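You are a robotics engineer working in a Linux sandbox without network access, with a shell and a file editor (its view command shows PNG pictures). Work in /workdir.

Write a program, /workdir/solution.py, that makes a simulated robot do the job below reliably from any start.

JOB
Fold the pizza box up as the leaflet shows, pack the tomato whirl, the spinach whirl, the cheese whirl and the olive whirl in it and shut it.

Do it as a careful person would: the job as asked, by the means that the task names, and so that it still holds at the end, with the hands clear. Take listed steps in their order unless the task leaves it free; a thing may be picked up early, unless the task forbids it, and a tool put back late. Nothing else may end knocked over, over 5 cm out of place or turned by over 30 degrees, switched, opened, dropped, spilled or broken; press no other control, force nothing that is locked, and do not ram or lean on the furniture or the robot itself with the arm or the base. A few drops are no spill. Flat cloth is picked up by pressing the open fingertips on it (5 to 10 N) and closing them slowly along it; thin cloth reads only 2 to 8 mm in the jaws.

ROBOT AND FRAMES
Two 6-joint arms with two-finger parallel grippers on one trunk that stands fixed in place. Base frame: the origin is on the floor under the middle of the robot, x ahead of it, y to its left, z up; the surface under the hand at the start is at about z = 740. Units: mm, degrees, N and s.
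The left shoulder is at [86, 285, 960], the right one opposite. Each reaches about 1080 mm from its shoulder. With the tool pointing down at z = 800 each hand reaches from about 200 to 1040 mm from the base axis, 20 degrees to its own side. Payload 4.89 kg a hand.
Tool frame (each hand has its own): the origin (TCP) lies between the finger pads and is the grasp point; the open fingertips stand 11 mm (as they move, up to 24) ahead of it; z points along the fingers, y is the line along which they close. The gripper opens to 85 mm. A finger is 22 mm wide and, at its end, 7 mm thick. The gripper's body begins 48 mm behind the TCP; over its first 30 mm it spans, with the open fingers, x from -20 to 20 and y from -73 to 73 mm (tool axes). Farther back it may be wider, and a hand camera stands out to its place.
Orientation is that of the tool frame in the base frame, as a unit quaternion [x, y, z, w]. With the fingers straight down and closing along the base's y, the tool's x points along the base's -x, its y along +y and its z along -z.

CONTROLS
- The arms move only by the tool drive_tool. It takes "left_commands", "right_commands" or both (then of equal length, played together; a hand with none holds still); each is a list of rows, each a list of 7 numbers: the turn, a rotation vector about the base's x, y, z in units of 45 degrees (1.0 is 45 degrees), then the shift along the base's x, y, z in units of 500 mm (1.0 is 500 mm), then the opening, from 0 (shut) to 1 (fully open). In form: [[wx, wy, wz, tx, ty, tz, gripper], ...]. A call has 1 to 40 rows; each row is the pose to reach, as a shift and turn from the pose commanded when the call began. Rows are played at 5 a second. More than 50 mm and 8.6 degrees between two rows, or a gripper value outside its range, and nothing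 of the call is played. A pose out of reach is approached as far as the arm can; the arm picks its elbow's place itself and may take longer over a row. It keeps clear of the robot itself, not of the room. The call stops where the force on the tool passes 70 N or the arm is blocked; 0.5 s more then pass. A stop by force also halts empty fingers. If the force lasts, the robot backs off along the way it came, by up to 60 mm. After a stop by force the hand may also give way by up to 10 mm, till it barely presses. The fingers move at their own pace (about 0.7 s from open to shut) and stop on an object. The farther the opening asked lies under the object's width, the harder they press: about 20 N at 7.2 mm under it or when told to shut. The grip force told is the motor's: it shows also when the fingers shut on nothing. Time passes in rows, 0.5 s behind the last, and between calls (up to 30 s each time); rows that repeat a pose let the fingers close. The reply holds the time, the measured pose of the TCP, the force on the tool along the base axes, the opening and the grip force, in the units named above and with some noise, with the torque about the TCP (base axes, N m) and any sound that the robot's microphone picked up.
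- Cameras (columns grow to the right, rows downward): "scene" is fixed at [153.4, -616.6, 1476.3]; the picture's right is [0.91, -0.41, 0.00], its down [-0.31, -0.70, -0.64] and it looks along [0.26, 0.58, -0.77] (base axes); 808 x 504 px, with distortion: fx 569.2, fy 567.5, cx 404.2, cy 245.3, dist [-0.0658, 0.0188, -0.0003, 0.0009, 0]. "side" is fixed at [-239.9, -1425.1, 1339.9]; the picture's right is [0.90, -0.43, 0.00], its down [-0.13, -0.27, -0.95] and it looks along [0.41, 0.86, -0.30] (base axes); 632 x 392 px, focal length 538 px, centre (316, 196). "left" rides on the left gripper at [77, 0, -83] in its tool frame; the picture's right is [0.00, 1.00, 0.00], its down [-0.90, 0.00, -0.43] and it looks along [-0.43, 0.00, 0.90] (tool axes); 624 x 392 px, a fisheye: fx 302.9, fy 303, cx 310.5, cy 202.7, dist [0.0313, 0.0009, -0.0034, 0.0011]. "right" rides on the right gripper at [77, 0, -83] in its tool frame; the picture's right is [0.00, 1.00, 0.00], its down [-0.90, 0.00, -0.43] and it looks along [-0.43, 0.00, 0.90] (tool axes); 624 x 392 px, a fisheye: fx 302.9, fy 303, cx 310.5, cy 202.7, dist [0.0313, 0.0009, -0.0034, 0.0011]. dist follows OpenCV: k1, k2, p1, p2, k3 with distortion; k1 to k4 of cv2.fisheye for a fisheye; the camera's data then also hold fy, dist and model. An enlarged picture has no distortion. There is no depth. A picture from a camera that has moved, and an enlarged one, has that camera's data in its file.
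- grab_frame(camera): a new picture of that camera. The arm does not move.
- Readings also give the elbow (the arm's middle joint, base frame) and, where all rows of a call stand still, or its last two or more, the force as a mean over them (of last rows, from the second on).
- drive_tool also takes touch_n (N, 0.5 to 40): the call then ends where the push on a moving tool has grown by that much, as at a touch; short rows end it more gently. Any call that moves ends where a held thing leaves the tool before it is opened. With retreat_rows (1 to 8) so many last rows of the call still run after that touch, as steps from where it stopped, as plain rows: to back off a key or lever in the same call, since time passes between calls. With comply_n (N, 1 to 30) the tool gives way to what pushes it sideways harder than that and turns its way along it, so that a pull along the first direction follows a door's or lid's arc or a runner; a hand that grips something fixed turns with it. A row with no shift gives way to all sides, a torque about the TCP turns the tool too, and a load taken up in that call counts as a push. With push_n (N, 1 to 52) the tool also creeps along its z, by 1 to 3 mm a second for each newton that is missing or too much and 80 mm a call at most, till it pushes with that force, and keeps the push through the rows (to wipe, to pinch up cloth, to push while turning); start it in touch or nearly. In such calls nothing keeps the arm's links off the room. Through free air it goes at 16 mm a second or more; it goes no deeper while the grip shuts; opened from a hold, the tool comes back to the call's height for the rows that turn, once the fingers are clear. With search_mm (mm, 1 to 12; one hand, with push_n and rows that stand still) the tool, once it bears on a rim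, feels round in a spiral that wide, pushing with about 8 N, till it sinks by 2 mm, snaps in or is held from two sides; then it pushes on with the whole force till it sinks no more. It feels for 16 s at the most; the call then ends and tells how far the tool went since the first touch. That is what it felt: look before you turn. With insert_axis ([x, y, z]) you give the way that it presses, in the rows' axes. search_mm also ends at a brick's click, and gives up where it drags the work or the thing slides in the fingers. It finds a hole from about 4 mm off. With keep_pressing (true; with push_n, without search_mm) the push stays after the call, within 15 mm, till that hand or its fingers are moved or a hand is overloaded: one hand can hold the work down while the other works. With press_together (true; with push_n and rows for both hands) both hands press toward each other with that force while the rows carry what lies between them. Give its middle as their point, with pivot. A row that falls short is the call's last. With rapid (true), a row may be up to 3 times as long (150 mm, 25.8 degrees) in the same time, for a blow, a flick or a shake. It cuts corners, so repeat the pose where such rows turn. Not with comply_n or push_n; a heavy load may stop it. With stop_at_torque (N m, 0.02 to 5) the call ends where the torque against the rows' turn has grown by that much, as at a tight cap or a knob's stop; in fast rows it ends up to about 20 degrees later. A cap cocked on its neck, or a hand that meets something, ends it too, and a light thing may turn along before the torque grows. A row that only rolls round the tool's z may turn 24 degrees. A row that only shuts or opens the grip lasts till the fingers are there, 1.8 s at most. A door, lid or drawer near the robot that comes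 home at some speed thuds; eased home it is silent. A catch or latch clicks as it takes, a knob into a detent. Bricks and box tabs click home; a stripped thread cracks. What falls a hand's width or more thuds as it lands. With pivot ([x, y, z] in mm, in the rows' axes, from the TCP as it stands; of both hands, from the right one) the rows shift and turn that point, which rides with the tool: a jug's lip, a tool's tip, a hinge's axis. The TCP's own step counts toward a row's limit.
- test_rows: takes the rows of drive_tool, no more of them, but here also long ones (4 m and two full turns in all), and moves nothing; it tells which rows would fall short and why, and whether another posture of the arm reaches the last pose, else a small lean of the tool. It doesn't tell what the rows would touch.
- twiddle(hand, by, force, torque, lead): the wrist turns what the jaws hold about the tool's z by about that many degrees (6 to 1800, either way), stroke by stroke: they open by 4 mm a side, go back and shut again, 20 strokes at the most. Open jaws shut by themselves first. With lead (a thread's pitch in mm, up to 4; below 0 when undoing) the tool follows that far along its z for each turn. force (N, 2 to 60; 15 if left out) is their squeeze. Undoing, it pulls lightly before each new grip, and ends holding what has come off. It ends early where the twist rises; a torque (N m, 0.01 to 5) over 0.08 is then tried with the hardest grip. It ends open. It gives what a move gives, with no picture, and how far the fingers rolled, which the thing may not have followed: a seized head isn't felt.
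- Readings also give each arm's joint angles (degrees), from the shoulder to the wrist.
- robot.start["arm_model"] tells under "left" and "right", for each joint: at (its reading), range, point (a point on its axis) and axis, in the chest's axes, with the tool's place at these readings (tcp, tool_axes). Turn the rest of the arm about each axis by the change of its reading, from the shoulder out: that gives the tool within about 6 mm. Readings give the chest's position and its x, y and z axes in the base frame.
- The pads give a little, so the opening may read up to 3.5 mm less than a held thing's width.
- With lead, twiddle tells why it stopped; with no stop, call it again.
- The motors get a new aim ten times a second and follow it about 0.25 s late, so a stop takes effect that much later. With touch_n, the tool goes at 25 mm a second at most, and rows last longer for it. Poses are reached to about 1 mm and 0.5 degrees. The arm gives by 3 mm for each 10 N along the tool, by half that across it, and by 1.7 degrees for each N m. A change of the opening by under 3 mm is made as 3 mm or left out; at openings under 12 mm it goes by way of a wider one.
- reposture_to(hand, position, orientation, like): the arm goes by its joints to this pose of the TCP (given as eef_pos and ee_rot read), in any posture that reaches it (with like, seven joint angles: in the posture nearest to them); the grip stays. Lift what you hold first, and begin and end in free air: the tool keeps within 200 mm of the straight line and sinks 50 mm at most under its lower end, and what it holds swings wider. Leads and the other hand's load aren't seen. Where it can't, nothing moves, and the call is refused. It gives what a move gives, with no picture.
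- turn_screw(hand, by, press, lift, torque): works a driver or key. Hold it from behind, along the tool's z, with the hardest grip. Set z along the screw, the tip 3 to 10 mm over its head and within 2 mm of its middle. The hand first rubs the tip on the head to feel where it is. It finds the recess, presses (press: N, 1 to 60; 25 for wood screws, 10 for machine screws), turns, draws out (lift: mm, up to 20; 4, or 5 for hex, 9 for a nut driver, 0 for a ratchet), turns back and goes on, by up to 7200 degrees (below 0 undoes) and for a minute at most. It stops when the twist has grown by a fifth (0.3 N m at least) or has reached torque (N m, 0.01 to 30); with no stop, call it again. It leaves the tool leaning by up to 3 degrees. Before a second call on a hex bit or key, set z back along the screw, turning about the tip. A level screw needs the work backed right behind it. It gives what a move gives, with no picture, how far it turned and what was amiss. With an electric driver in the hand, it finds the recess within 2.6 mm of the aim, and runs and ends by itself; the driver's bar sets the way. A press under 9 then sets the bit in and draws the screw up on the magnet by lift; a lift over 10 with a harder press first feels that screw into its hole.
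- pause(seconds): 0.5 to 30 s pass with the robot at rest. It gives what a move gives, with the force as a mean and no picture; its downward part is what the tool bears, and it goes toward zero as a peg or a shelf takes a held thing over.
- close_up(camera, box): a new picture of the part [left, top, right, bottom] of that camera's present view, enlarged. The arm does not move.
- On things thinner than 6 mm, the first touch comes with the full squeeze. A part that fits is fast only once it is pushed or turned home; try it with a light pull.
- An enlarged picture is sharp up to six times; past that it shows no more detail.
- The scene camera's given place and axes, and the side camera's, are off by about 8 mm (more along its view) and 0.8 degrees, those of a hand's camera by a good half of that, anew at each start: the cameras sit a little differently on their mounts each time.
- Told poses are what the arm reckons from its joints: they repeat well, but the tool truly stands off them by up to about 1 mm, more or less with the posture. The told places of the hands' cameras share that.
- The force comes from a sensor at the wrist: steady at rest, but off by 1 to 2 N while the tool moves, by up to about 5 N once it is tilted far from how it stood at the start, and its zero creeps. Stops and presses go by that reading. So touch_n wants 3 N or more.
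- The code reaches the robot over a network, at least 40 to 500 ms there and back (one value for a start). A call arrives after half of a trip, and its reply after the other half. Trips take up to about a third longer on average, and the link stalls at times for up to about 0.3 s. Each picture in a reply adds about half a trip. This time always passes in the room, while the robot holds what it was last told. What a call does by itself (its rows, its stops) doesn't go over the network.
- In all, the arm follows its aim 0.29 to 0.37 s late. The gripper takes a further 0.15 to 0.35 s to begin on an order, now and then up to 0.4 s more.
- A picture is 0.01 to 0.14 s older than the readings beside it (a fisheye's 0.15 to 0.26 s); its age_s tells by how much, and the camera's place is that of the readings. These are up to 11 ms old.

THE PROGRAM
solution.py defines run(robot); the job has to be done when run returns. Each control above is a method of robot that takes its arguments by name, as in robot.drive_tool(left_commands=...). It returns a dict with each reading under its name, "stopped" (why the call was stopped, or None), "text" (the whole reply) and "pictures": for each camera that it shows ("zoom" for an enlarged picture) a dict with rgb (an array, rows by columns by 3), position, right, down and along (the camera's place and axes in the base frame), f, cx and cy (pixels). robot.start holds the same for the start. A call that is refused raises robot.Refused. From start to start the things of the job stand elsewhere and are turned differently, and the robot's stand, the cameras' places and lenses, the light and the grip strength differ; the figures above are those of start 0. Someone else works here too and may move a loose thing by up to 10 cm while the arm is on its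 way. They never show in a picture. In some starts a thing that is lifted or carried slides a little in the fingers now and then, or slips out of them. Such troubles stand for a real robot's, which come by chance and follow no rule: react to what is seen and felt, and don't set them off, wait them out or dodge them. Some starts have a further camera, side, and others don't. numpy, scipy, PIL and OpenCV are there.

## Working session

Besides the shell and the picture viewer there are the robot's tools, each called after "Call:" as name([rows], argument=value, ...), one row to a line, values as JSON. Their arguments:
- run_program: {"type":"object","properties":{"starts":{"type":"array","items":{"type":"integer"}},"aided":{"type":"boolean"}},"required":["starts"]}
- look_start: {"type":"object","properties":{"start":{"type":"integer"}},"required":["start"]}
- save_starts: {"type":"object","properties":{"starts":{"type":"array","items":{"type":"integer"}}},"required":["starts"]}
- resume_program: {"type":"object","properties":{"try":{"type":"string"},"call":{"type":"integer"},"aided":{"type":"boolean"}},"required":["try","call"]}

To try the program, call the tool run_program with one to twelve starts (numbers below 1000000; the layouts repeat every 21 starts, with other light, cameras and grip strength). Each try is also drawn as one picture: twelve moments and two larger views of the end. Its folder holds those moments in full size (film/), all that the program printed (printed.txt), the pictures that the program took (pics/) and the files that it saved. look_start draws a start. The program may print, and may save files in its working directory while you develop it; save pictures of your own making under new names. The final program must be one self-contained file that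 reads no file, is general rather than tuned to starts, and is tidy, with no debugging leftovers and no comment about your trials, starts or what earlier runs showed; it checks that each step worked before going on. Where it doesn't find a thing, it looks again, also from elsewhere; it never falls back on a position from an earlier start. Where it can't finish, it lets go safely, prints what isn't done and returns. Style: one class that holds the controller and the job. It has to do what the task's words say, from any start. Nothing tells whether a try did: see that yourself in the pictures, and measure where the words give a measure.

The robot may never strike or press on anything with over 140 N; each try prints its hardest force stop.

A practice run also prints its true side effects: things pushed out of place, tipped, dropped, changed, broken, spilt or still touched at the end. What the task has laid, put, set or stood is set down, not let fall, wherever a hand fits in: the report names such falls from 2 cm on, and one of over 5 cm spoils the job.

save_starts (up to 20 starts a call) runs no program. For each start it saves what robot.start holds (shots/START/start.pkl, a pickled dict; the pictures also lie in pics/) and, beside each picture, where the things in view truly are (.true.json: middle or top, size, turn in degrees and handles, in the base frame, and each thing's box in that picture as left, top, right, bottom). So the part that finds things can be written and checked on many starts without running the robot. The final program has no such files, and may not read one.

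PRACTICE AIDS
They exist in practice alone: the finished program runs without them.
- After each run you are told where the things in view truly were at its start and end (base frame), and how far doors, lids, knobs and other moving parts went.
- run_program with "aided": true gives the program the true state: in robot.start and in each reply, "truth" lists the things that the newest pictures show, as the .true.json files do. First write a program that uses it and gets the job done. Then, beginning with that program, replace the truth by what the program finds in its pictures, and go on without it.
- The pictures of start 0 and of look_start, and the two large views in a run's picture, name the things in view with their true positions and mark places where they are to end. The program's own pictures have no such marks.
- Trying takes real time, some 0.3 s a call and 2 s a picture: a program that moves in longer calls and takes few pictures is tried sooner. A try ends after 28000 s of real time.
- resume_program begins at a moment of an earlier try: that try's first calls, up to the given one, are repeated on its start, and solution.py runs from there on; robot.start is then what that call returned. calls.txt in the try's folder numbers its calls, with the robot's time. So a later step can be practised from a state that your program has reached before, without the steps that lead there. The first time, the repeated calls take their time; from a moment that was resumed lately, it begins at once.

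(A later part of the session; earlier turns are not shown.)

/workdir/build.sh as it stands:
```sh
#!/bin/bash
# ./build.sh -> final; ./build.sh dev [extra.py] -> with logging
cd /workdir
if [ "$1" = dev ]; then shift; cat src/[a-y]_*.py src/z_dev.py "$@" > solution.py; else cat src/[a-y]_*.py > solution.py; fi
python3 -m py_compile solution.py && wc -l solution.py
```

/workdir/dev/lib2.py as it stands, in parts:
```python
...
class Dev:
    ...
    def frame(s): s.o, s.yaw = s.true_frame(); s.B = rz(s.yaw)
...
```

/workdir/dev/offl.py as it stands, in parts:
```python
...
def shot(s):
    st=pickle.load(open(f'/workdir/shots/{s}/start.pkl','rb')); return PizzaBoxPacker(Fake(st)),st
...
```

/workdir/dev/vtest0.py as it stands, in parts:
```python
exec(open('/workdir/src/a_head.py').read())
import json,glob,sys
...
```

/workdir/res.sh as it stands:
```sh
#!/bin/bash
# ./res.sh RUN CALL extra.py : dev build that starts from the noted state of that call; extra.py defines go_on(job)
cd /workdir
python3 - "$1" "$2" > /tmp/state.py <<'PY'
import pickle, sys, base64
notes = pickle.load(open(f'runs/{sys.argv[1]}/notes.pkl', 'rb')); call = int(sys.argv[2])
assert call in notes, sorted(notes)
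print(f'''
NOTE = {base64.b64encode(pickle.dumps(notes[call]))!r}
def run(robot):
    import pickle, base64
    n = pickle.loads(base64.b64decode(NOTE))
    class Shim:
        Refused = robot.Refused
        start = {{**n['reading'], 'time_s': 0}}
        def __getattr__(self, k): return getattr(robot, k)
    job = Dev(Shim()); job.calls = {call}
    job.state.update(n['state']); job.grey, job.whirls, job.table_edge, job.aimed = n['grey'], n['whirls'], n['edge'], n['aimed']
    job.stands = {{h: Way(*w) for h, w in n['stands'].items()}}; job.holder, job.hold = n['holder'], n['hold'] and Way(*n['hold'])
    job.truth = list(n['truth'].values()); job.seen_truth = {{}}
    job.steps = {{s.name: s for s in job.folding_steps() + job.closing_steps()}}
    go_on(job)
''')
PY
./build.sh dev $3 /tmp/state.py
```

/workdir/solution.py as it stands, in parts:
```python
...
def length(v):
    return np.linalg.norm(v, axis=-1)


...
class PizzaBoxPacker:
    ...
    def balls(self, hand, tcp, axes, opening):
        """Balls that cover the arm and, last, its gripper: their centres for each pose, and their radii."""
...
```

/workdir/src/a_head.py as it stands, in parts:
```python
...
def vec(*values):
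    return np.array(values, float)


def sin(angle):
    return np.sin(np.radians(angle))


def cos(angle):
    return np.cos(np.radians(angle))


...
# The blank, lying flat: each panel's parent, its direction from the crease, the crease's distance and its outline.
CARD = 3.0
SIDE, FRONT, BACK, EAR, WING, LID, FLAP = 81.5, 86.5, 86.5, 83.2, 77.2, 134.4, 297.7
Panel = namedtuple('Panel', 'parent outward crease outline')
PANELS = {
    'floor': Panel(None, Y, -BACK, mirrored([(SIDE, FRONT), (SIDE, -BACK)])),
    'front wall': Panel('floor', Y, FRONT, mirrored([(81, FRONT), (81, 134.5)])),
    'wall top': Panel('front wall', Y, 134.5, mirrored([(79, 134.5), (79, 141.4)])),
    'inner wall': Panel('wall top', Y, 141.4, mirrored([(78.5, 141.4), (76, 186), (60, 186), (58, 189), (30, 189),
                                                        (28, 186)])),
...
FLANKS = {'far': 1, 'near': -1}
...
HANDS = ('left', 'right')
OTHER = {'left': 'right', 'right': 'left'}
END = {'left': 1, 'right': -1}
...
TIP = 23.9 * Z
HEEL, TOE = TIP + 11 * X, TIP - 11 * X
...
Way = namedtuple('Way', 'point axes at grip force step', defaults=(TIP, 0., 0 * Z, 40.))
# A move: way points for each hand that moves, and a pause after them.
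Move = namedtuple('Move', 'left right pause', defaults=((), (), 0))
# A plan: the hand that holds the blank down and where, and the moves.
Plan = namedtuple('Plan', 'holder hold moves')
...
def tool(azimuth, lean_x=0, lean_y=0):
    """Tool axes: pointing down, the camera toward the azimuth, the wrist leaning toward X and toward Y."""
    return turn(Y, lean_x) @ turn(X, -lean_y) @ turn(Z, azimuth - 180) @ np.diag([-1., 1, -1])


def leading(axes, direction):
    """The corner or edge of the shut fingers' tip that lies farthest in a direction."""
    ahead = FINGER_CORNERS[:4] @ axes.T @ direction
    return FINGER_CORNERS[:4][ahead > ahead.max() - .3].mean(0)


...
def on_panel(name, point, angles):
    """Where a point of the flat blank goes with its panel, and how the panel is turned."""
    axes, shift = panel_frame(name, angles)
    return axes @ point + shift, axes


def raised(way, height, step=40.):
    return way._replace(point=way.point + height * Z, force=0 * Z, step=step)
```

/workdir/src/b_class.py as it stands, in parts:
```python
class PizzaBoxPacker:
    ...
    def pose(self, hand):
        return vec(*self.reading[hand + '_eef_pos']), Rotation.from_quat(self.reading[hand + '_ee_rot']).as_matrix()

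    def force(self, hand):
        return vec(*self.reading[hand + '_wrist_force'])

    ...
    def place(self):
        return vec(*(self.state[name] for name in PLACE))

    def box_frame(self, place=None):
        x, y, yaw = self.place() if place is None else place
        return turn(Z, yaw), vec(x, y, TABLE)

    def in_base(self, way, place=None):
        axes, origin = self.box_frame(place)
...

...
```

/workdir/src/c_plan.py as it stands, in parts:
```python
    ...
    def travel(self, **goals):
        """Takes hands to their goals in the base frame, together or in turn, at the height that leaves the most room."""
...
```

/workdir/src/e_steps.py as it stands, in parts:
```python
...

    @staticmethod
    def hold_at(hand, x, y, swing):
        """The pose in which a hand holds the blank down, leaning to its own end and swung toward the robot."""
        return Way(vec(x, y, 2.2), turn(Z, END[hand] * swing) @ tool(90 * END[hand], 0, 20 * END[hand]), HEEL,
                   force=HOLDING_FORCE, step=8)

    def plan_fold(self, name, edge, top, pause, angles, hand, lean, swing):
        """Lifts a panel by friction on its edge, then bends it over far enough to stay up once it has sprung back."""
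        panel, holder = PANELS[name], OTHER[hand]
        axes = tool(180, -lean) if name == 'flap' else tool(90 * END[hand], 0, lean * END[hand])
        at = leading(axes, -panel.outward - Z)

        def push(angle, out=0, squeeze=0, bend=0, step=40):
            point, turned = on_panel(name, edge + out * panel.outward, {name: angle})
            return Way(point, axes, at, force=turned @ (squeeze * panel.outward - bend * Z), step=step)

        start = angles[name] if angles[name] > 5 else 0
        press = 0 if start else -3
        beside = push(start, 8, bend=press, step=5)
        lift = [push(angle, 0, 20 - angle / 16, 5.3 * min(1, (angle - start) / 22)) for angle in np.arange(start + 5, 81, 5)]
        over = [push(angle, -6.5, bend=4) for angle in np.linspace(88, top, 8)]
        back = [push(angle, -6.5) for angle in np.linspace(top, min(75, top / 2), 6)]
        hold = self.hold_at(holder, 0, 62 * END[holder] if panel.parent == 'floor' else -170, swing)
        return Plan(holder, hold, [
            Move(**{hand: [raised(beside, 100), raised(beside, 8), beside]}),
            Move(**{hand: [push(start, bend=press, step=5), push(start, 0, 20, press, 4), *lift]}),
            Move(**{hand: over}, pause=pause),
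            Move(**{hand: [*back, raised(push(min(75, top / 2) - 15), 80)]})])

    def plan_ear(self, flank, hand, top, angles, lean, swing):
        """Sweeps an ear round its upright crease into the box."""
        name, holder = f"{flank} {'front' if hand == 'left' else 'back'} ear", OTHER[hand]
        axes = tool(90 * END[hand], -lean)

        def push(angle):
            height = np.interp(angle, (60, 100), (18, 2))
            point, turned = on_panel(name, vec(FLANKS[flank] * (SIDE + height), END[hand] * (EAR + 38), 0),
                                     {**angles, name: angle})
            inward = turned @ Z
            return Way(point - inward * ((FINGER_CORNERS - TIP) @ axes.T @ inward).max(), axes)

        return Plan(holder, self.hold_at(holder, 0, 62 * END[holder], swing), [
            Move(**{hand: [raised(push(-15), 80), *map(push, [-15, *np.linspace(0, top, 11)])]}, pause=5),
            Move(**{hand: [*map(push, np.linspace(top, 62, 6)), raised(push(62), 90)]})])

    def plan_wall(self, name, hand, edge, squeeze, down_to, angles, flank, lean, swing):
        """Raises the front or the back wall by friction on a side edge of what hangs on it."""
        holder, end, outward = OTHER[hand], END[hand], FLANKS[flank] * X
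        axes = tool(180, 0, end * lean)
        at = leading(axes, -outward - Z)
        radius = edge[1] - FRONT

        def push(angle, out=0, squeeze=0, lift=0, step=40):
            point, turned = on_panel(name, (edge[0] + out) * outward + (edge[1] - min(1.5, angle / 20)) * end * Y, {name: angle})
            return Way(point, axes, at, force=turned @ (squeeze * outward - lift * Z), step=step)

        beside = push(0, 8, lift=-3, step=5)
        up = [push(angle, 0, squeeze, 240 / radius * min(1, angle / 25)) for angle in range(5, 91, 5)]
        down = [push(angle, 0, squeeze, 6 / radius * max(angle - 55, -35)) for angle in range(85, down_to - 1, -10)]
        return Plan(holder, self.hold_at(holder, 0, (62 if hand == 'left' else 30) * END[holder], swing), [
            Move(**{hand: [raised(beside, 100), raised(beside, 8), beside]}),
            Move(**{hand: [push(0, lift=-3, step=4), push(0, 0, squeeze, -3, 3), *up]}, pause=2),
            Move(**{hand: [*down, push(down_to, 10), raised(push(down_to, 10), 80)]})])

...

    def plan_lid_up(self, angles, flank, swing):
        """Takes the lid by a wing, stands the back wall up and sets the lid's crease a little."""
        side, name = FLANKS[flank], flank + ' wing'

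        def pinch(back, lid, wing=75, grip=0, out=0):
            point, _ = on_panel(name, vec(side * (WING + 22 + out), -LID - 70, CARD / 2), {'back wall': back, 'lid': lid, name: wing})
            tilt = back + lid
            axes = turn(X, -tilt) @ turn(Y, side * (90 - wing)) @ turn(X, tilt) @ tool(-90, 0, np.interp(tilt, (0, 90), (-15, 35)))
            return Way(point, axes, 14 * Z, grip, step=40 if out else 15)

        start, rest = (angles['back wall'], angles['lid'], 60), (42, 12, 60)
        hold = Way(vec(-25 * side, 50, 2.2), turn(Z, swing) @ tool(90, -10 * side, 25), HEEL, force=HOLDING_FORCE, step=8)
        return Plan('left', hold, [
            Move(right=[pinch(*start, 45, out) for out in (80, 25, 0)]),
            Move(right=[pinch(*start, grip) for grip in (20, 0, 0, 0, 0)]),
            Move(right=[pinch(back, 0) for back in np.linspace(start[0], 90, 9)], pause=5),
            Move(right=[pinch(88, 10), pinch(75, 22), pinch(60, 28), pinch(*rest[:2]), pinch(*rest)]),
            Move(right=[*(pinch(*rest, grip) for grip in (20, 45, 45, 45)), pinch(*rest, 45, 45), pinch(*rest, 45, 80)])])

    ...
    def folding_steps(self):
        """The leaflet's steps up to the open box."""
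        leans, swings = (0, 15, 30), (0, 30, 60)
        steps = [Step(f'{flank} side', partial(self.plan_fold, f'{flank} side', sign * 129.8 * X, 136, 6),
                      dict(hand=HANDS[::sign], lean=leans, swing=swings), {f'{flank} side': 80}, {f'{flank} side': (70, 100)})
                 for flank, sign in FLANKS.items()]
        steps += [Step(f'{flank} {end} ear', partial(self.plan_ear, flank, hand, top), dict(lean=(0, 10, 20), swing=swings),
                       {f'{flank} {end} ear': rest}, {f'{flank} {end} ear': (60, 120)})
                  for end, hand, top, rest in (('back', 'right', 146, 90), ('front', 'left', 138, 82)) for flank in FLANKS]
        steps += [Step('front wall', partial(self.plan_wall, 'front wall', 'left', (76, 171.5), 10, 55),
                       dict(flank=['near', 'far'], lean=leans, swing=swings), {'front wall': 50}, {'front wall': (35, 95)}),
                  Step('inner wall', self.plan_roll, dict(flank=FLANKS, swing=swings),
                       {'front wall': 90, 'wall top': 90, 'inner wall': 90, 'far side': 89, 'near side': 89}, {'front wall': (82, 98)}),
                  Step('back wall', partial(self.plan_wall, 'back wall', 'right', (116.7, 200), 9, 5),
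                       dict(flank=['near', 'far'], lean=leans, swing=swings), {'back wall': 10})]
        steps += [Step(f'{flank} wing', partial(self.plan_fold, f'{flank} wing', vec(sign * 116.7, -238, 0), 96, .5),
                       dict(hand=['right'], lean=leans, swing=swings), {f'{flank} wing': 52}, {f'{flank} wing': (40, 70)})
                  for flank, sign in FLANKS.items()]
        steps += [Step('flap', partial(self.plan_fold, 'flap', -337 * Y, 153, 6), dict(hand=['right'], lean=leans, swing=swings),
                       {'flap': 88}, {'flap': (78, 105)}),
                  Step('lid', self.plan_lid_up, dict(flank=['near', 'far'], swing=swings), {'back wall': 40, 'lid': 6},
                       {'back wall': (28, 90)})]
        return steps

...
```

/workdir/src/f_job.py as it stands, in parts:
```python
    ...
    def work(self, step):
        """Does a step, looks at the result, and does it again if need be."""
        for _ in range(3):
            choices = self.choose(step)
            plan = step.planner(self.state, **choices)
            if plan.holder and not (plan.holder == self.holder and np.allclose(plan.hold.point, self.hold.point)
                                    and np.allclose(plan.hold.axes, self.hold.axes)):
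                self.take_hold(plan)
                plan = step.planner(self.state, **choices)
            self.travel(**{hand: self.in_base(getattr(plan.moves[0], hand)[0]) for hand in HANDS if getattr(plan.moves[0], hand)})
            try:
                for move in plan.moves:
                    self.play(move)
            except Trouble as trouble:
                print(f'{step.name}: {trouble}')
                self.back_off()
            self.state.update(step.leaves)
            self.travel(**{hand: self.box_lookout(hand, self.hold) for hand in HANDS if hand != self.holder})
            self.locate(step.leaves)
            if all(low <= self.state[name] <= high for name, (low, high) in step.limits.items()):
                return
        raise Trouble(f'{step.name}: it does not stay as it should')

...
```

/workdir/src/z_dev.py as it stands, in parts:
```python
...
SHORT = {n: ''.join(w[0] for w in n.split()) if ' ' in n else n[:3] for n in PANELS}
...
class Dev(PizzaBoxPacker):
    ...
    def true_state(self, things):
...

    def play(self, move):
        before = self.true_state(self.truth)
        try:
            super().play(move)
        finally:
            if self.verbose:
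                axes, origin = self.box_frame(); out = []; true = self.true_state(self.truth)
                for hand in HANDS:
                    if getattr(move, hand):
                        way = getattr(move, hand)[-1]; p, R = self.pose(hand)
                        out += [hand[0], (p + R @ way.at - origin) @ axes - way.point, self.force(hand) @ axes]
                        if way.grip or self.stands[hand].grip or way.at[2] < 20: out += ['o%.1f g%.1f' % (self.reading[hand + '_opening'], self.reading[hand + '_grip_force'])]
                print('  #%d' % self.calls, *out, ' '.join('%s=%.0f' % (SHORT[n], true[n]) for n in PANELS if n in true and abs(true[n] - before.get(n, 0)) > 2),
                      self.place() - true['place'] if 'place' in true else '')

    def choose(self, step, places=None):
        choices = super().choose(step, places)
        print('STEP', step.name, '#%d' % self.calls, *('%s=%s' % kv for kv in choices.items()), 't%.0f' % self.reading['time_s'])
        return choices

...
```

```bash
cd /workdir; python3 - <<'EOF'
import re
def sub(path, old, new):
    s = open(path).read(); assert s.count(old) == 1, (path, old, s.count(old)); open(path, 'w').write(s.replace(old, new))
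sub('src/a_head.py', """# A move: way points for each hand that moves, and a pause after them.
Move = namedtuple('Move', 'left right pause', defaults=((), (), 0))""",
"""# A move: way points for each hand that moves, a pause after them, and whether they end by feeling for a surface.
Move = namedtuple('Move', 'left right pause feels', defaults=((), (), 0, False))""")
sub('src/b_class.py', '''    def play(self, move):
        """Plays a move given in the box frame."""
        self.go(move._replace(**{hand: list(map(self.in_base, getattr(move, hand))) for hand in HANDS}))
''', '''    def play(self, *moves):
        """Plays moves given in the box frame. Where a hand has felt a surface, its later moves go by where that truly is."""
        found = dict.fromkeys(HANDS, 0 * Z)
        for move in moves:
            ways = {hand: [way._replace(point=way.point + found[hand]) for way in map(self.in_base, getattr(move, hand))]
                    for hand in HANDS if getattr(move, hand)}
            self.go(move._replace(**ways))
            for hand in ways if move.feels else ():
                tcp, axes = self.pose(hand)
                found[hand] = found[hand] + tcp + axes @ ways[hand][-1].at - ways[hand][-1].point
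''')
s = open('src/e_steps.py').read()
a, b = s.index('    def plan_fold('), s.index('    def plan_ear(')
s = s[:a] + '''    @staticmethod
    def take_edge(hand, push, squeeze):
        """Moves that feel for the table beside an edge and then, just clear of the table, for the edge."""
        beside = push(out=8, step=5)
        down = [beside._replace(point=beside.point - .6 * Z, force=3 * Z)] if beside.point[2] < 1 else []
        return [Move(**{hand: [raised(beside, 100), raised(beside, 8), *(down or [beside])]}, feels=bool(down)),
                Move(**{hand: [beside, push(step=4), push(squeeze=squeeze, step=3)]}, feels=True)]

    def plan_fold(self, name, edge, squeeze, top, pause, angles, hand, lean, swing):
        """Lifts a panel by friction on its edge, then bends it over far enough to stay up once it has sprung back."""
        panel, holder = PANELS[name], OTHER[hand]
        axes = tool(180, -lean) if panel.outward[1] else tool(90 * END[hand], 0, lean * END[hand])
        at = leading(axes, -panel.outward - Z)
        bending = CREASE_TORQUE / (edge @ panel.outward - panel.crease)
        start = angles[name] - 4 if angles[name] > 9 else 0

        def push(angle=start, out=0, squeeze=0, bend=0, step=40):
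            point, turned = on_panel(name, edge + out * panel.outward + .6 * Z, {name: angle})
            return Way(point, axes, at, force=turned @ (squeeze * panel.outward - bend * bending * Z), step=step)

        lift = [push(angle, 0, squeeze * (1 - angle / 320), min(1, (angle - start) / 22)) for angle in np.arange(start + 5, 81, 5)]
        over = [push(angle, -6.5, bend=.75) for angle in np.arange(top, 85, -7)[::-1]]
        back = [push(angle, -6.5) for angle in np.linspace(top, min(75, top / 2), 6)]
        hold = self.hold_at(holder, 0, 62 * END[holder] if panel.parent == 'floor' else -170, swing)
        return Plan(holder, hold, [*self.take_edge(hand, push, squeeze), Move(**{hand: lift + over}, pause=pause),
                                   Move(**{hand: [*back, push(min(75, top / 2) - 12, 5), raised(push(min(75, top / 2) - 12, 5), 80)]})])

''' + s[b:]
a, b = s.index('    def plan_wall('), s.index('    def plan_lid_up(')
s = s[:a] + '''    def plan_back_wall(self, angles, flank, lean, swing):
        """Stands the back wall and the lid up by friction on a wing's edge, and lays them down again to be creased."""
        outward, radius = FLANKS[flank] * X, 120
        axes = tool(180, 0, -lean)
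        at = leading(axes, -outward - Z)
        start = angles['back wall'] - 2 if angles['back wall'] > 6 else 0

        def push(angle=start, out=0, squeeze=0, bend=0, step=40):
            point, turned = on_panel('back wall', (116.7 + out) * outward - (BACK + radius) * Y + .6 * Z, {'back wall': angle})
            return Way(point, axes, at, force=turned @ (squeeze * outward - bend * CREASE_TORQUE / radius * Z), step=step)

        up = [push(angle, -angle / 40, 9, min(1, (angle - start) / 25)) for angle in np.arange(96, start, -4)[::-1]]
        down = [push(angle, angle / 60 - 4, 9, max(angle / 40 - 1.4, -1)) for angle in range(90, 0, -6)]
        return Plan('left', self.hold_at('left', 0, -40, swing), [
            *self.take_edge('right', push, 9), Move(right=up, pause=1),
            Move(right=[*down, push(6, 10), raised(push(6, 10), 80)])])

    def plan_roll(self, angles, flank, swing):
        """Bends the inner wall over the ears, then pinches it against the front wall till its tabs are in the slots."""
        side = FLANKS[flank]
        over, inside = tool(90, 11 * side), tool(-90, -13 * side, -22)
        toe = leading(over, -Y - Z)

        def bend(y, z, force=0 * Z, step=40, at=toe):
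            return Way(vec(43 * side, y, z), over, at, force=force, step=step)

        def tuck(angle, force):
            point, turned = on_panel('inner wall', vec(-43 * side, 174.4, 0), {'front wall': 90, 'wall top': 90, 'inner wall': angle})
            return Way(point, inside, TOE, force=-force * turned @ Z, step=6)

        def back_up(y, z, force=0 * Z, tilt=35, step=40):
            return Way(vec(-43 * side, y, z), tool(90, 0, tilt), force=force, step=step)

        def inner(y, z, force=0 * Z, step=40):
            return Way(vec(-43 * side, y, z), inside, TOE, force=force, step=step)

        if angles['wall top'] + angles['inner wall'] < 35:
            bending = [bend(175, 120), bend(175, 55), *(bend(88 + 103 * cos(a), 103 * sin(a) - 10) for a in range(45, 91, 9)),
                       bend(76, 95, 3 * Y, 8), bend(58, 95, 3 * (Y + Z), 8), bend(46, 95, 3 * Y + 5 * Z, 6),
                       *(bend(91.5 - 54.5 * sin(a), 49.2 + 54.5 * cos(a) + 1.5 * sin(a), 4 / sin(a) * Z, 6, toe + 9 * X)
                         for a in range(35, 86, 10))]
        else:
            bending = [bend(155, 120), bend(155, 45), bend(110, 52, 3 * Y, 10), bend(85, 58, 3 * Y, 8), bend(32, 55, 4 * Z, 8)]
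        hold = self.hold_at('right', 0, -62, swing)
        pinch = [(angle, np.interp(angle, (0, 40, 70, 90), (6, 12, 14, 24))) for angle in range(0, 91, 10)]
        return Plan('right', hold, [
            Move(left=bending),
            Move(right=[raised(hold, 68), inner(0, 90), inner(54, 80), inner(54, 61, 4 * Z, 6)]),
            Move(left=[bend(40, 72, at=TIP), bend(100, 78, at=TIP), back_up(100, 72), back_up(92, 58),
                       back_up(88.5, 54, 2 * Y + 3 * Z, step=4)]),
            Move(left=[back_up(88, np.interp(a, (0, 40, 70), (54, 53, 50)), vec(0, f * sin(a), 4 + .7 * f * sin(a))) for a, f in pinch],
                 right=[tuck(a, f) for a, f in pinch]),
            Move(left=[back_up(88, 50.5, vec(0, 20, force), tilt, 2) for tilt, force in ((22, 28), (10, 34), (0, 38))], right=[tuck(90, 22)]),
            Move(left=[back_up(88, 50.5, 38 * Z, 0)], right=[tuck(90, 0), inner(50, 20, step=10), inner(20, 40)]),
            Move(left=[back_up(88, 70, tilt=0), back_up(120, 150, tilt=0)], right=[inner(20, 60), inner(-60, 150)])])

''' + s[b:]
s = s.replace("sign * 129.8 * X, 136, 6)", "sign * 129.8 * X, 20, 136, 6)").replace("(('back', 'right', 146, 90)", "(('back', 'right', 153, 89)")
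s = s.replace("""partial(self.plan_wall, 'front wall', 'left', (76, 171.5), 10, 55),
                       dict(flank=['near', 'far'], lean=leans, swing=swings)""", """partial(self.plan_fold, 'front wall', 186 * Y, 12, 88, 1),
                       dict(hand=['left'], lean=leans, swing=swings)""")
s = s.replace("partial(self.plan_wall, 'back wall', 'right', (116.7, 200), 9, 5),\n                       ", "self.plan_back_wall, ")
s = s.replace("vec(sign * 116.7, -238, 0), 96, .5)", "vec(sign * 116.7, -238, 0), 20, 96, .5)").replace("-337 * Y, 153, 6)", "-337 * Y, 20, 153, 6)")
open('src/e_steps.py', 'w').write(s)
sub('src/a_head.py', "CARD = 3.0\n", "CARD, CREASE_TORQUE = 3.0, 255.\n")
sub('src/f_job.py', """                for move in plan.moves:
                    self.play(move)
            except Trouble as trouble:
                print(f'{step.name}: {trouble}')""", """                self.play(*plan.moves)
            except Trouble as trouble:
                print(f'{step.name}: {trouble}')""")
s = open('src/z_dev.py').read()
a, b = s.index('    def play(self, move):'), s.index('    def choose(')
s = s[:a] + '''    playing = False

    def play(self, *moves):
        self.playing = True
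        try:
            super().play(*moves)
        finally:
            self.playing = False

    def go(self, move):
        before = self.true_state(self.truth)
        try:
            super().go(move)
        finally:
            if self.verbose and self.playing:
                axes, origin = self.box_frame(); out = []; true = self.true_state(self.truth)
                for hand in HANDS:
                    if getattr(move, hand):
                        way = getattr(move, hand)[-1]; p, R = self.pose(hand)
                        out += [hand[0], (p + R @ way.at - way.point) @ axes, self.force(hand) @ axes]
                        if way.grip or way.at[2] < 20: out += ['o%.1f g%.1f' % (self.reading[hand + '_opening'], self.reading[hand + '_grip_force'])]
                print('  #%d' % self.calls, *out, ' '.join('%s=%.0f' % (SHORT[n], true[n]) for n in PANELS if n in true and abs(true[n] - before.get(n, 0)) > 2),
                      self.place() - true['place'] if 'place' in true else '')

''' + s[b:]
open('src/z_dev.py', 'w').write(s)
EOF
cat > dev/k3.py <<'EOF'
def go_on(job):
    for name in ('front wall', 'inner wall', 'back wall'):
        job.work(job.steps[name])
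EOF
./res.sh 041_start5 91 dev/k3.py
```

```text
1133 solution.py
```

Call:
resume_program(try="041_start5", call=91, aided=true)

```text
start 5: the program ran to its end; ended at 320 s after 43 calls; force stops 1, the hardest at 70 N; side effects: pizza box is still touched; picture: runs/044_start5/film.png
truly, at the start (base frame, mm): pizza box middle [621.0, -59.0, 741.0], turned 176.0 degrees; tomato whirl middle [577.0, 349.0, 761.0], turned 125.0 degrees; pizza box inside top [621.0, -61.0, 743.0], turned 176.0 degrees; spinach whirl middle [626.0, 279.0, 761.0], turned -165.0 degrees; cheese whirl middle [651.0, 401.0, 761.0], turned -95.0 degrees; olive whirl middle [700.0, 330.0, 761.0], turned -25.0 degrees; cooling board middle [638.0, 340.0, 745.0], turned 125.0 degrees; pizza box right side middle [516.0, -52.0, 741.0], turned to 0.0 degrees (shut 90.0, open 0.0); pizza box right back ear middle [509.0, -162.0, 741.0], turned to 0.0 degrees (shut 90.0, open 0.0); pizza box back wall middle [614.0, -170.0, 741.0], turned to -0.0 degrees (shut 90.0, open 0.0); pizza box right front ear middle [524.0, 60.0, 741.0], turned to -0.0 degrees (shut 90.0, open 0.0); pizza box front wall middle [629.0, 51.0, 741.0], turned to -0.0 degrees (shut 90.0, open 0.0); pizza box wall top middle [631.0, 78.0, 741.0], turned to -0.0 degrees (shut 90.0, open 0.0); pizza box left side middle [727.0, -67.0, 741.0], turned to 0.0 degrees (shut 90.0, open 0.0); pizza box inner wall middle [633.0, 105.0, 741.0], turned to 0.0 degrees (shut 90.0, open 0.0); pizza box left back ear middle [719.0, -177.0, 741.0], turned to 0.0 degrees (shut 90.0, open 0.0)
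truly, at the end (base frame, mm): pizza box middle [503.0, -4.0, 741.0], turned 178.0 degrees; tomato whirl middle [577.0, 349.0, 761.0], turned 125.0 degrees; pizza box inside top [503.0, -5.0, 743.0], turned 178.0 degrees; pizza box right back ear middle [445.0, -87.0, 766.0], turned to 85.3 degrees (shut 90.0, open 0.0); pizza box left back ear middle [555.0, -91.0, 766.0], turned to 85.4 degrees (shut 90.0, open 0.0); pizza box back wall middle [499.0, -114.0, 745.0], turned to 9.2 degrees (shut 90.0, open 0.0); pizza box right side middle [421.0, 0.0, 766.0], turned to 88.8 degrees (shut 90.0, open 0.0); pizza box left side middle [585.0, -7.0, 766.0], turned to 89.0 degrees (shut 90.0, open 0.0); pizza box inner wall middle [506.0, 76.0, 767.0], turned to 96.4 degrees (shut 90.0, open 0.0); pizza box wall top middle [506.0, 80.0, 790.0], turned to 82.7 degrees (shut 90.0, open 0.0); pizza box front wall middle [506.0, 83.0, 766.0], turned to 89.4 degrees (shut 90.0, open 0.0); pizza box right front ear middle [454.0, 82.0, 766.0], turned to 89.6 degrees (shut 90.0, open 0.0); pizza box left front ear middle [559.0, 78.0, 766.0], turned to 89.6 degrees (shut 90.0, open 0.0); pizza box lid middle [495.0, -219.0, 757.0], turned to -3.2 degrees (shut 90.0, open 0.0); pizza box right lid wing middle [399.0, -218.0, 757.0], turned to -0.7 degrees (shut 90.0, open 0.0); pizza box lid flap middle [491.0, -319.0, 768.0], turned to 0.3 degrees (shut 90.0, open 0.0)
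truly, parts that move: pizza box right side turns from 90 (shut) to 0 (open) degrees: 0 at the start, 0 to 88.8 on the way, 88.8 at the end; pizza box right back ear turns from 90 (shut) to 0 (open) degrees: 0 at the start, 0 to 85.3 on the way, 85.3 at the end; pizza box back wall turns from 90 (shut) to 0 (open) degrees: -0 at the start, -0 to 10.6 on the way, 9.2 at the end; pizza box right front ear turns from 90 (shut) to 0 (open) degrees: -0 at the start, -0 to 107 on the way, 89.6 at the end; pizza box front wall turns from 90 (shut) to 0 (open) degrees: -0 at the start, -0 to 91.9 on the way, 89.4 at the end; pizza box wall top turns from 90 (shut) to 0 (open) degrees: -0 at the start, -0 to 82.7 on the way, 82.7 at the end; pizza box left side turns from 90 (shut) to 0 (open) degrees: 0 at the start, 0 to 89 on the way, 89 at the end; pizza box inner wall turns from 90 (shut) to 0 (open) degrees: 0 at the start, -1.1 to 112.2 on the way, 96.4 at the end
.   0.1 -0.3]
 fit#100 0.91 [505.9  -1.4   0.1] err [-0.7 -0.  -0.2] fw=4/2 fs=76/78 ffe=83/81 fbe=90/85 ns=78/77 nfe=83/81 nbe=88/85 t239
STEP front wall #100 hand=left lean=0 swing=0 t239
  #102 l [-0.5  0.1  0.2] [-1.   0.1  3.7]  [-0.7 -0.  -0.2]
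  #103 l [0.5 1.3 0.2] [-0.4 17.4 -0.1]  [-0.7 -0.  -0.2]
  #105 l [-0.1 -0.4  1.1] [-2.   1.3  0.7] fw=80 wt=10 iw=8 ffe=87 nfe=86 [-0.7 -0.  -0.2]
  #106 l [-0.3 -0.4  0.4] [-0.1 -0.1 -0.1] wt=2 iw=1 ffe=81 nfe=81 [-0.7 -0.1 -0.2]
 fit#109 0.92 [506.3  -2.1   0.1] err [-0.3 -0.7 -0.3] fw=38/38 fs=76/77 ffe=83/81 fbe=90/85 ns=77/76 nfe=84/81 nbe=87/85 t258
STEP inner wall #109 flank=far swing=0 t258
  #111 l [-0.1 -0.8  1. ] [-1.4 -2.   5.2] fw=92 wt=58 iw=27 fs=83 ffe=106 ns=83 nfe=107 [-0.3 -0.7 -0.3]
  #112 r [-0.8  0.2  0.5] [ 0.7 -1.1  5.4] iw=32 [-1.1 -0.7 -0.3]
  #113 l [-0.7 -0.  -0.9] [ 1.2 -2.5 -0.2]  [-1.1 -0.7 -0.3]
  #114 l [-0.8  0.6 -0.9] [ 0.3 22.1 18.1] r [-0.6 -2.2  3. ] [  4.9 -33.9   6.7] wt=61 iw=112 fs=87 ffe=91 ns=87 nfe=91 [-0.5  0.5  0.6]
   >> heard: click, click stopped in row 8 (left hand): the force on the tool passed its limit at 70 N (the readings are from after the stop) (hand on the other arm); the commanded pose is now the measured one
  #115 l [-0.3 -0.8  1. ] [-1.6  1.   4. ] r [-0.2  0.2  4.1] [ 0.9 -1.2  2.1] wt=83 iw=96 [3.5 1.3 2.6]
inner wall: stopped in row 8 (left hand): the force on the tool passed its limit at 70 N (the readings are from after the stop) (hand on the other arm); the commanded pose is now the measured one
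 fit#119 0.98 [502.3  -3.6  -2.8] err [-0.5  0.1 -0.2] fw=89/89 wt=91/83 iw=90/96 fs=89/? ffe=83/90 fbe=90/85 ns=90/89 nfe=83/90 nbe=87/85 t288
STEP back wall #119 flank=near lean=0 swing=0 t288
 fit#122 0.96 [502.6  -3.3  -2.8] err [-0.2  0.3 -0.3] fw=89/89 wt=91/83 iw=90/96 fs=88/89 ffe=83/? fbe=90/85 ns=90/89 nfe=83/90 nbe=87/85 t293
  #123 l [-1.6  1.1  0.2] [-4.3 -3.3 52.7] ffe=90 [-0.2  0.3 -0.3]
 fit#125 0.95 [502.8  -3.7  -2.9] err [ 0.  -0.1 -0.4] fw=89/89 wt=91/83 iw=90/96 fs=86/89 ffe=83/90 fbe=90/85 ns=89/89 nfe=83/90 nbe=87/85 t297
  #127 r [ 0.2 -0.2 -1.3] [-0.2 -0.4 -0.4]  [ 0.  -0.3 -0.4]
  #128 r [ 1.2 -0.4 -0.3] [-8.4 -2.   0.5]  [-0.2 -0.3 -0.4]
  #130 r [4.2 1.1 0.4] [-0.4 -1.  -0.1] bw=11 ffe=90 nfe=90 [-0.4 -0.1 -0.7]
  #131 r [ 0.4  0.  -1. ] [-0.4 -0.6 -0.5]  [-0.2 -0.1 -0.7]
 fit#134 0.94 [503.5  -3.5  -2.6] err [ 0.3  0.1 -0.4] fw=90/89 wt=92/83 iw=90/96 bw=7/9 fs=86/89 ffe=83/90 fbe=90/85 ns=89/89 nfe=83/90 nbe=87/85 t319
```

```bash
cd /workdir; head -8 runs/044_start5/printed.txt | cut -c1-200
```

```text
STEP front wall #91 hand=left lean=0 swing=0 t0
  #93 l [-0.3 -0.4  0.1] [0.9 0.1 4.5]  [ 0.   0.1 -0.4]
  #94 l [ 0.3  0.8 -0.2] [-0.9 15.6 -0.5]  [ 0.   0.1 -0.4]
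  #96 l [-0.1 -1.4  0.5] [0.6 0.2 0.1]  [ 0.   0.1 -0.4]
  #97 l [-0.1 -0.3  0.5] [-0.4 -1.  -0.8]  [-0.   0.1 -0.3]
 fit#100 0.91 [505.9  -1.4   0.1] err [-0.7 -0.  -0.2] fw=4/2 fs=76/78 ffe=83/81 fbe=90/85 ns=78/77 nfe=83/81 nbe=88/85 t239
STEP front wall #100 hand=left lean=0 swing=0 t239
  #102 l [-0.5  0.1  0.2] [-1.   0.1  3.7]  [-0.7 -0.  -0.2]
```

View /workdir/runs/044_start5/film.png

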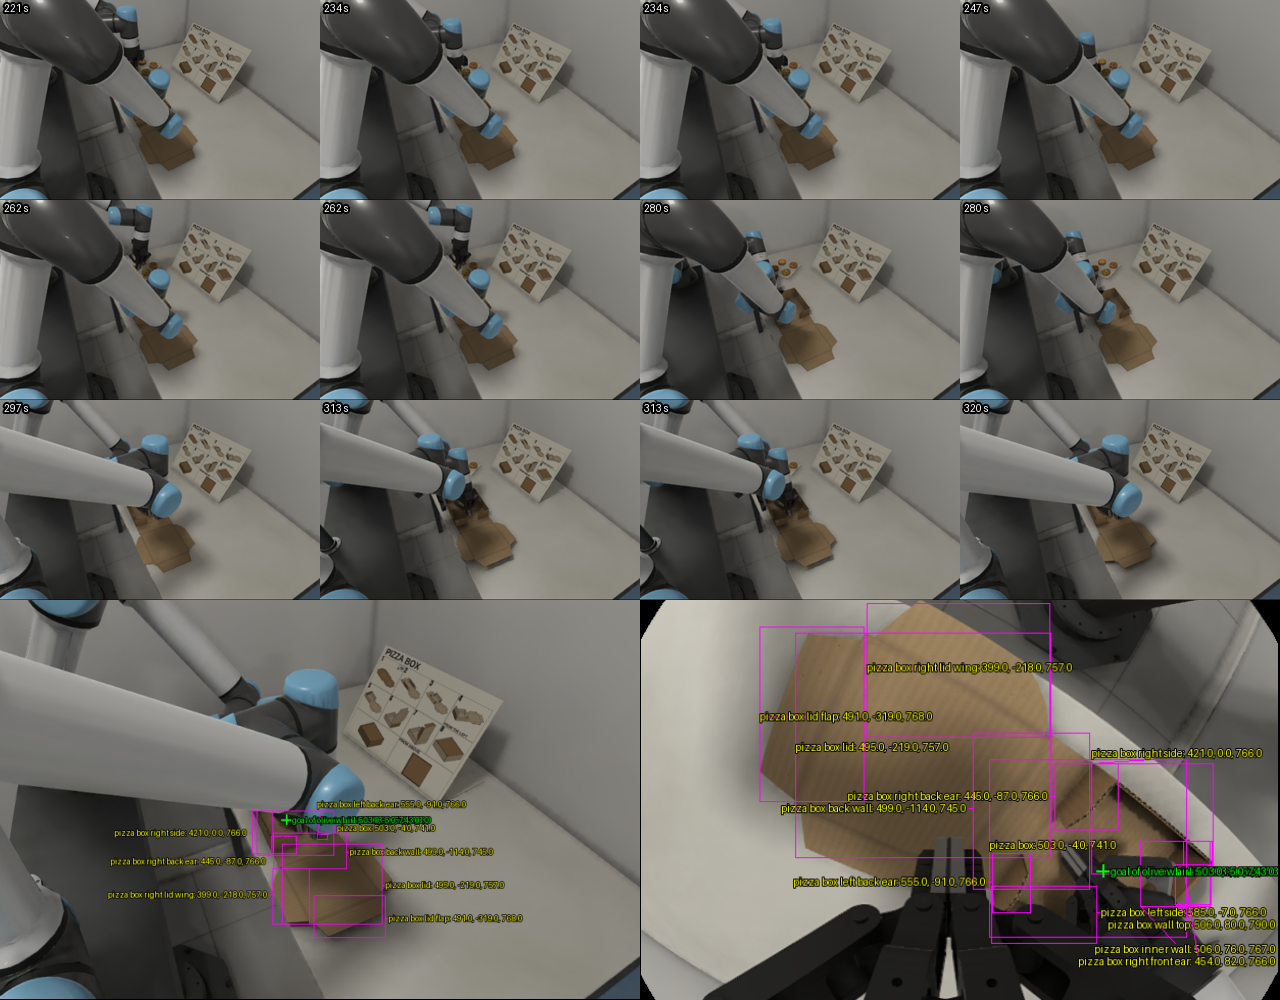

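```bash
cd /workdir; cat > dev/k4.py <<'EOF'
def go_on(job):
    step = job.steps['front wall']
    plan = step.planner(job.state, hand='left', lean=0, swing=0)
    job.travel(left=job.in_base(plan.moves[0].left[0]))
    a, b = plan.moves[1].left[-1], plan.moves[2].left[0]
    mix = lambda t: a._replace(point=a.point + t * (b.point - a.point), force=a.force + t * (b.force - a.force))
    job.true_state0 = job.true_state
    old = job.go
    def go(move):
        old(move); print('      ', {SHORT[k]: v for k, v in job.true_state(job.truth).items() if k in ('front wall', 'wall top', 'inner wall')}, job.force('right'))
    job.go = go
    job.play(*plan.moves[:2], *(Move(left=[mix(t)]) for t in (0, .15, .3, .5, .75, 1)), *(Move(left=[w]) for w in plan.moves[2].left[1:6]))
EOF
./res.sh 041_start5 91 dev/k4.py
```

```text
1142 solution.py
```

Call:
resume_program(try="041_start5", call=91, aided=true)

```text
start 5: the program ran to its end; ended at 240 s after 14 calls; force stops 0; side effects: pizza box is still touched; pizza box inner is still touched; picture: runs/045_start5/film.png
truly, at the start (base frame, mm): pizza box middle [621.0, -59.0, 741.0], turned 176.0 degrees; tomato whirl middle [577.0, 349.0, 761.0], turned 125.0 degrees; pizza box inside top [621.0, -61.0, 743.0], turned 176.0 degrees; spinach whirl middle [626.0, 279.0, 761.0], turned -165.0 degrees; cheese whirl middle [651.0, 401.0, 761.0], turned -95.0 degrees; olive whirl middle [700.0, 330.0, 761.0], turned -25.0 degrees; cooling board middle [638.0, 340.0, 745.0], turned 125.0 degrees; pizza box right side middle [516.0, -52.0, 741.0], turned to 0.0 degrees (shut 90.0, open 0.0); pizza box right back ear middle [509.0, -162.0, 741.0], turned to 0.0 degrees (shut 90.0, open 0.0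); pizza box back wall middle [614.0, -170.0, 741.0], turned to -0.0 degrees (shut 90.0, open 0.0); pizza box right front ear middle [524.0, 60.0, 741.0], turned to -0.0 degrees (shut 90.0, open 0.0); pizza box front wall middle [629.0, 51.0, 741.0], turned to -0.0 degrees (shut 90.0, open 0.0); pizza box wall top middle [631.0, 78.0, 741.0], turned to -0.0 degrees (shut 90.0, open 0.0); pizza box left side middle [727.0, -67.0, 741.0], turned to 0.0 degrees (shut 90.0, open 0.0); pizza box inner wall middle [633.0, 105.0, 741.0], turned to 0.0 degrees (shut 90.0, open 0.0); pizza box left back ear middle [719.0, -177.0, 741.0], turned to 0.0 degrees (shut 90.0, open 0.0)
truly, at the end (base frame, mm): pizza box middle [507.0, -1.0, 741.0], turned -180.0 degrees; tomato whirl middle [577.0, 349.0, 761.0], turned 125.0 degrees; pizza box inside top [507.0, -3.0, 743.0], turned -180.0 degrees; spinach whirl middle [626.0, 279.0, 761.0], turned -165.0 degrees; cheese whirl middle [651.0, 401.0, 761.0], turned -95.0 degrees; olive whirl middle [700.0, 330.0, 761.0], turned -25.0 degrees; pizza box inner wall middle [506.0, 154.0, 775.0], turned to 13.8 degrees (shut 90.0, open 0.0); pizza box back wall middle [507.0, -112.0, 741.0], turned to 0.5 degrees (shut 90.0, open 0.0); pizza box right back ear middle [446.0, -87.0, 771.0], turned to 85.2 degrees (shut 90.0, open 0.0); pizza box left back ear middle [568.0, -86.0, 771.0], turned to 85.3 degrees (shut 90.0, open 0.0); pizza box wall top middle [506.0, 135.0, 756.0], turned to 15.4 degrees (shut 90.0, open 0.0); pizza box front wall middle [506.0, 109.0, 748.0], turned to 15.6 degrees (shut 90.0, open 0.0); pizza box right side middle [420.0, -2.0, 765.0], turned to 76.7 degrees (shut 90.0, open 0.0); pizza box left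 side middle [593.0, -1.0, 765.0], turned to 77.5 degrees (shut 90.0, open 0.0); pizza box left front ear middle [565.0, 87.0, 771.0], turned to 81.2 degrees (shut 90.0, open 0.0); pizza box right front ear middle [447.0, 86.0, 772.0], turned to 81.2 degrees (shut 90.0, open 0.0)
truly, parts that move: pizza box right side turns from 90 (shut) to 0 (open) degrees: 0 at the start, 0 to 76.7 on the way, 76.7 at the end; pizza box right back ear turns from 90 (shut) to 0 (open) degrees: 0 at the start, 0 to 85.2 on the way, 85.2 at the end; pizza box back wall turns from 90 (shut) to 0 (open) degrees: -0 at the start, -0 to 0.5 on the way, 0.5 at the end; pizza box right front ear turns from 90 (shut) to 0 (open) degrees: -0 at the start, -0 to 81.2 on the way, 81.2 at the end; pizza box front wall turns from 90 (shut) to 0 (open) degrees: -0 at the start, -0 to 15.6 on the way, 15.6 at the end; pizza box wall top turns from 90 (shut) to 0 (open) degrees: -0 at the start, -0 to 15.4 on the way, 15.4 at the end; pizza box left side turns from 90 (shut) to 0 (open) degrees: 0 at the start, 0 to 77.6 on the way, 77.5 at the end; pizza box inner wall turns from 90 (shut) to 0 (open) degrees: 0 at the start, 0 to 13.8 on the way, 13.8 at the end
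  #93 l [-0.8 -0.4  0.1] [-0.4 -0.1  3.7]  [ 0.   0.1 -0.4]
       {'fw': 0.2, 'wt': 0.6, 'iw': -0.0} [-1.6 -0.7 49.9]
  #94 l [ 0.2  0.8 -0.2] [-0.1 16.  -0.4]  [ 0.   0.1 -0.4]
       {'fw': 0.1, 'wt': 0.6, 'iw': 0.1} [ -0.9 -12.2  48.1]
  #95 l [-0.   0.1 -0.1] [-1.2 15.2  0. ]  [ 0.   0.1 -0.4]
       {'fw': 0.1, 'wt': 0.6, 'iw': 0.1} [ -1.1 -12.1  48.1]
  #96 l [-0.1  0.1 -0.7] [-1.  15.5 -0.1]  [ 0.   0.1 -0.4]
       {'fw': 0.4, 'wt': 0.6, 'iw': 0.5} [ -1.  -12.2  48. ]
  #97 l [0.1 0.1 0.3] [-1.9 14.5  0.2]  [ 0.   0.1 -0.4]
       {'fw': 0.4, 'wt': 1.7, 'iw': 1.7} [ -0.6 -12.2  48. ]
  #98 l [-0.1 -0.  -0.3] [-2.2 14.6  0.7]  [ 0.   0.1 -0.4]
       {'fw': 0.4, 'wt': 2.4, 'iw': 2.3} [ -0.9 -12.2  48.2]
  #99 l [ 0.1 -0.2 -0.2] [-1.5 14.1  0.5]  [ 0.   0.1 -0.4]
       {'fw': 0.4, 'wt': 3.8, 'iw': 3.8} [ -0.8 -12.6  48.2]
  #100 l [ 0.1 -0.6  0.7] [ 0.5 12.8  0.1]  [ 0.   0.1 -0.4]
       {'fw': 0.4, 'wt': 5.6, 'iw': 5.5} [ -1.2 -12.3  48.3]
  #101 l [ 0.1 -0.8  0. ] [-0.8 10.6  1. ] wt=9 iw=8 [ 0.   0.1 -0.4]
       {'fw': 2.3, 'wt': 8.6, 'iw': 8.3} [ -0.8 -12.3  48.1]
  #102 l [ 0.1 -1.7  0.8] [-1.7  8.5  0.9] fw=6 wt=11 [ 0.   0.1 -0.4]
       {'fw': 5.7, 'wt': 10.8, 'iw': 10.2} [ -0.9 -12.1  48.2]
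  #103 l [ 0.2 -1.9  0.1] [-1.5  7.9  1.2] fw=9 [ 0.   0.1 -0.4]
       {'fw': 9.1, 'wt': 12.3, 'iw': 11.5} [ -0.6 -12.2  48. ]
  #104 l [ 0.2 -2.5 -0.1] [0.6 6.5 1.8] fw=12 wt=14 [ 0.   0.1 -0.4]
       {'fw': 12.0, 'wt': 14.5, 'iw': 13.5} [ -0.9 -11.7  48. ]
  #105 l [-0.  -3.  -0.5] [-0.4  6.5  1.1] fw=16 [ 0.   0.1 -0.4]
       {'fw': 15.6, 'wt': 15.4, 'iw': 13.8} [ -1.2 -12.2  48.6]
```

```bash
cd /workdir; cat dev/offl.py | head -40; cat > dev/t13.py <<'EOF'
import sys; sys.path.insert(0, '/workdir'); sys.path.insert(0, '/workdir/dev')
from offl import *
import solution as S
from solution import *
class R: start = shot(5)
job = S.PizzaBoxPacker(R())
for place in ([507, -2, 0], [763, -78, -8], [580, -292, -33]):
  for flank in FLANKS:
    side = FLANKS[flank]
    out = []
    for tilt in (35, 22, 15, 10, 5, 0):
        l = Way(vec(-43 * side, 88, 50.5), tool(90, 0, tilt)); r = Way(vec(-43 * side, 78, 16.5), tool(-90, -13 * side, -22), TOE)
        b = []
        for hand, w in (('left', l), ('right', r)):
            w = job.in_base(w, place); b.append(job.balls(hand, w.point - w.axes @ w.at, w.axes, 0))
        d = length(b[0][0][:, None] - b[1][0][None]) - b[0][1][:, None] - b[1][1][None]
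        d[-8:, -8:] = 99
        out.append('%d: %.0f %s' % (tilt, d.min(), np.unravel_index(d.argmin(), d.shape)))
    print(place, flank, *out)
EOF
python3 dev/t13.py 2>&1 | sed 's/np.int64//g'
```

```text
import json,glob,sys,pickle,time,os
from PIL import Image
src=''.join(open(f).read() for f in sorted(glob.glob('/workdir/src/[a-y]_*.py')))
exec(compile(src,'src','exec'))
np.set_printoptions(precision=1,suppress=True,linewidth=200)
class Fake:
    def __init__(s,start): s.start=start
def shot(s):
    st=pickle.load(open(f'/workdir/shots/{s}/start.pkl','rb')); return PizzaBoxPacker(Fake(st)),st
def truth(s):
    T={}
    for f in glob.glob(f'/workdir/shots/{s}/pics/*.true.json'):
        for t in json.load(open(f))['things']: T[t['name']]=t
    return T
def overlay(j,v,scale=1):
    im=cv2.resize(v.data['rgb'],None,fx=scale,fy=scale,interpolation=cv2.INTER_CUBIC).astype(np.float32)
    im=np.clip(im*(200/np.percentile(im,95)),0,255); s=cv2.resize(v.seen,None,fx=scale,fy=scale); im[...,2]+=60*(1-s); im=np.clip(im,0,255).astype(np.uint8)
    P=j.rim_points(j.state); u=j.project(v,P)
    for p in u[1]: cv2.circle(im,tuple(np.round(((p+.5)*scale-.5)).astype(int)),0,(255,255,255),-1)
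    face,idx,n,t,ok=j.find_edges(v,P,4); q=u[face,idx]; m=t-dot(q,n)
    for p,o,mm in zip(q,ok,m): cv2.circle(im,tuple(np.round(((p+.5)*scale-.5)).astype(int)),1,(0,255,0) if o and abs(mm)<2.5 else (255,0,0),-1)
    return im
def grid(ims,cols,out='/workdir/m.png'):
    h=max(i.shape[0] for i in ims); w=max(i.shape[1] for i in ims); W=np.zeros((h*((len(ims)+cols-1)//cols),w*cols,3),np.uint8)
    for k,i in enumerate(ims): W[k//cols*h:k//cols*h+i.shape[0],k%cols*w:k%cols*w+i.shape[1]]=i
    Image.fromarray(W).save(out)
def load(f):
    c=json.load(open(f[:-4]+'.json')); c['rgb']=np.array(Image.open(f).convert('RGB'))
    for k in ('position','right','down','along'): c[k]=np.array(c[k])
    return c
def at_pic(j,cam,c):
    "sets the reading of that hand from its camera's place"
    ax=np.array([c['right'],c['down'],c['along']]).T; M=np.array([[0,1,0],[-.903,0,-.43],[-.43,0,.903]]).T
    R=ax@M.T; p=c['position']-R@[77,0,-83]
    j.reading=dict(j.reading); j.reading[cam+'_eef_pos']=p; j.reading[cam+'_ee_rot']=Rotation.from_matrix(R).as_quat()
Traceback (most recent call last):
  File "/workdir/dev/t13.py", line 6, in <module>
    job = S.PizzaBoxPacker(R())
  File "/workdir/solution.py", line 164, in __init__
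    self.aimed = {hand: self.pose(hand) for hand in HANDS}
                        ~~~~~~~~~^^^^^^
  File "/workdir/solution.py", line 182, in pose
    return vec(*self.reading[hand + '_eef_pos']), Rotation.from_quat(self.reading[hand + '_ee_rot']).as_matrix()
                ~~~~~~~~~~~~^^^^^^^^^^^^^^^^^^^
TypeError: tuple indices must be integers or slices, not str
```

```bash
cd /workdir; cat > dev/t13.py <<'EOF'
exec(open('/workdir/dev/offl.py').read())
job, _ = shot(5)
for place in ([507, -2, 0], [763, -78, -8], [580, -292, -33]):
  for flank in FLANKS:
    side = FLANKS[flank]
    out = []
    for tilt in (35, 22, 15, 10, 5, 0):
        l = Way(vec(-43 * side, 88, 50.5), tool(90, 0, tilt)); r = Way(vec(-43 * side, 78, 16.5), tool(-90, -13 * side, -22), TOE)
        b = []
        for hand, w in (('left', l), ('right', r)):
            w = job.in_base(w, place); b.append(job.balls(hand, w.point - w.axes @ w.at, w.axes, 0))
        d = length(b[0][0][:, None] - b[1][0][None]) - b[0][1][:, None] - b[1][1][None]
        d[-8:, -8:] = 99
        out.append('%d: %.0f %s' % (tilt, d.min(), np.unravel_index(d.argmin(), d.shape)))
    print(place, flank, *out)
EOF
python3 dev/t13.py 2>&1 | sed 's/np.int64//g'
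```

```text
[507, -2, 0] far 35: 28 ((36), (24)) 22: 25 ((37), (24)) 15: 21 ((37), (24)) 10: 18 ((24), (27)) 5: 11 ((24), (27)) 0: 4 ((24), (27))
[507, -2, 0] near 35: 28 ((32), (24)) 22: 25 ((33), (24)) 15: 21 ((33), (24)) 10: 18 ((24), (27)) 5: 11 ((24), (27)) 0: 4 ((24), (27))
[763, -78, -8] far 35: 28 ((36), (24)) 22: 25 ((37), (24)) 15: 21 ((37), (24)) 10: 18 ((24), (27)) 5: 11 ((24), (27)) 0: 4 ((24), (27))
[763, -78, -8] near 35: 28 ((32), (24)) 22: 25 ((33), (24)) 15: 21 ((33), (24)) 10: 18 ((24), (27)) 5: 11 ((24), (27)) 0: 4 ((24), (27))
[580, -292, -33] far 35: 28 ((36), (24)) 22: 25 ((37), (24)) 15: 21 ((37), (24)) 10: 18 ((24), (27)) 5: 11 ((24), (27)) 0: 4 ((24), (27))
[580, -292, -33] near 35: 28 ((32), (24)) 22: 25 ((33), (24)) 15: 21 ((33), (24)) 10: 18 ((24), (27)) 5: 11 ((24), (27)) 0: 4 ((24), (27))
```

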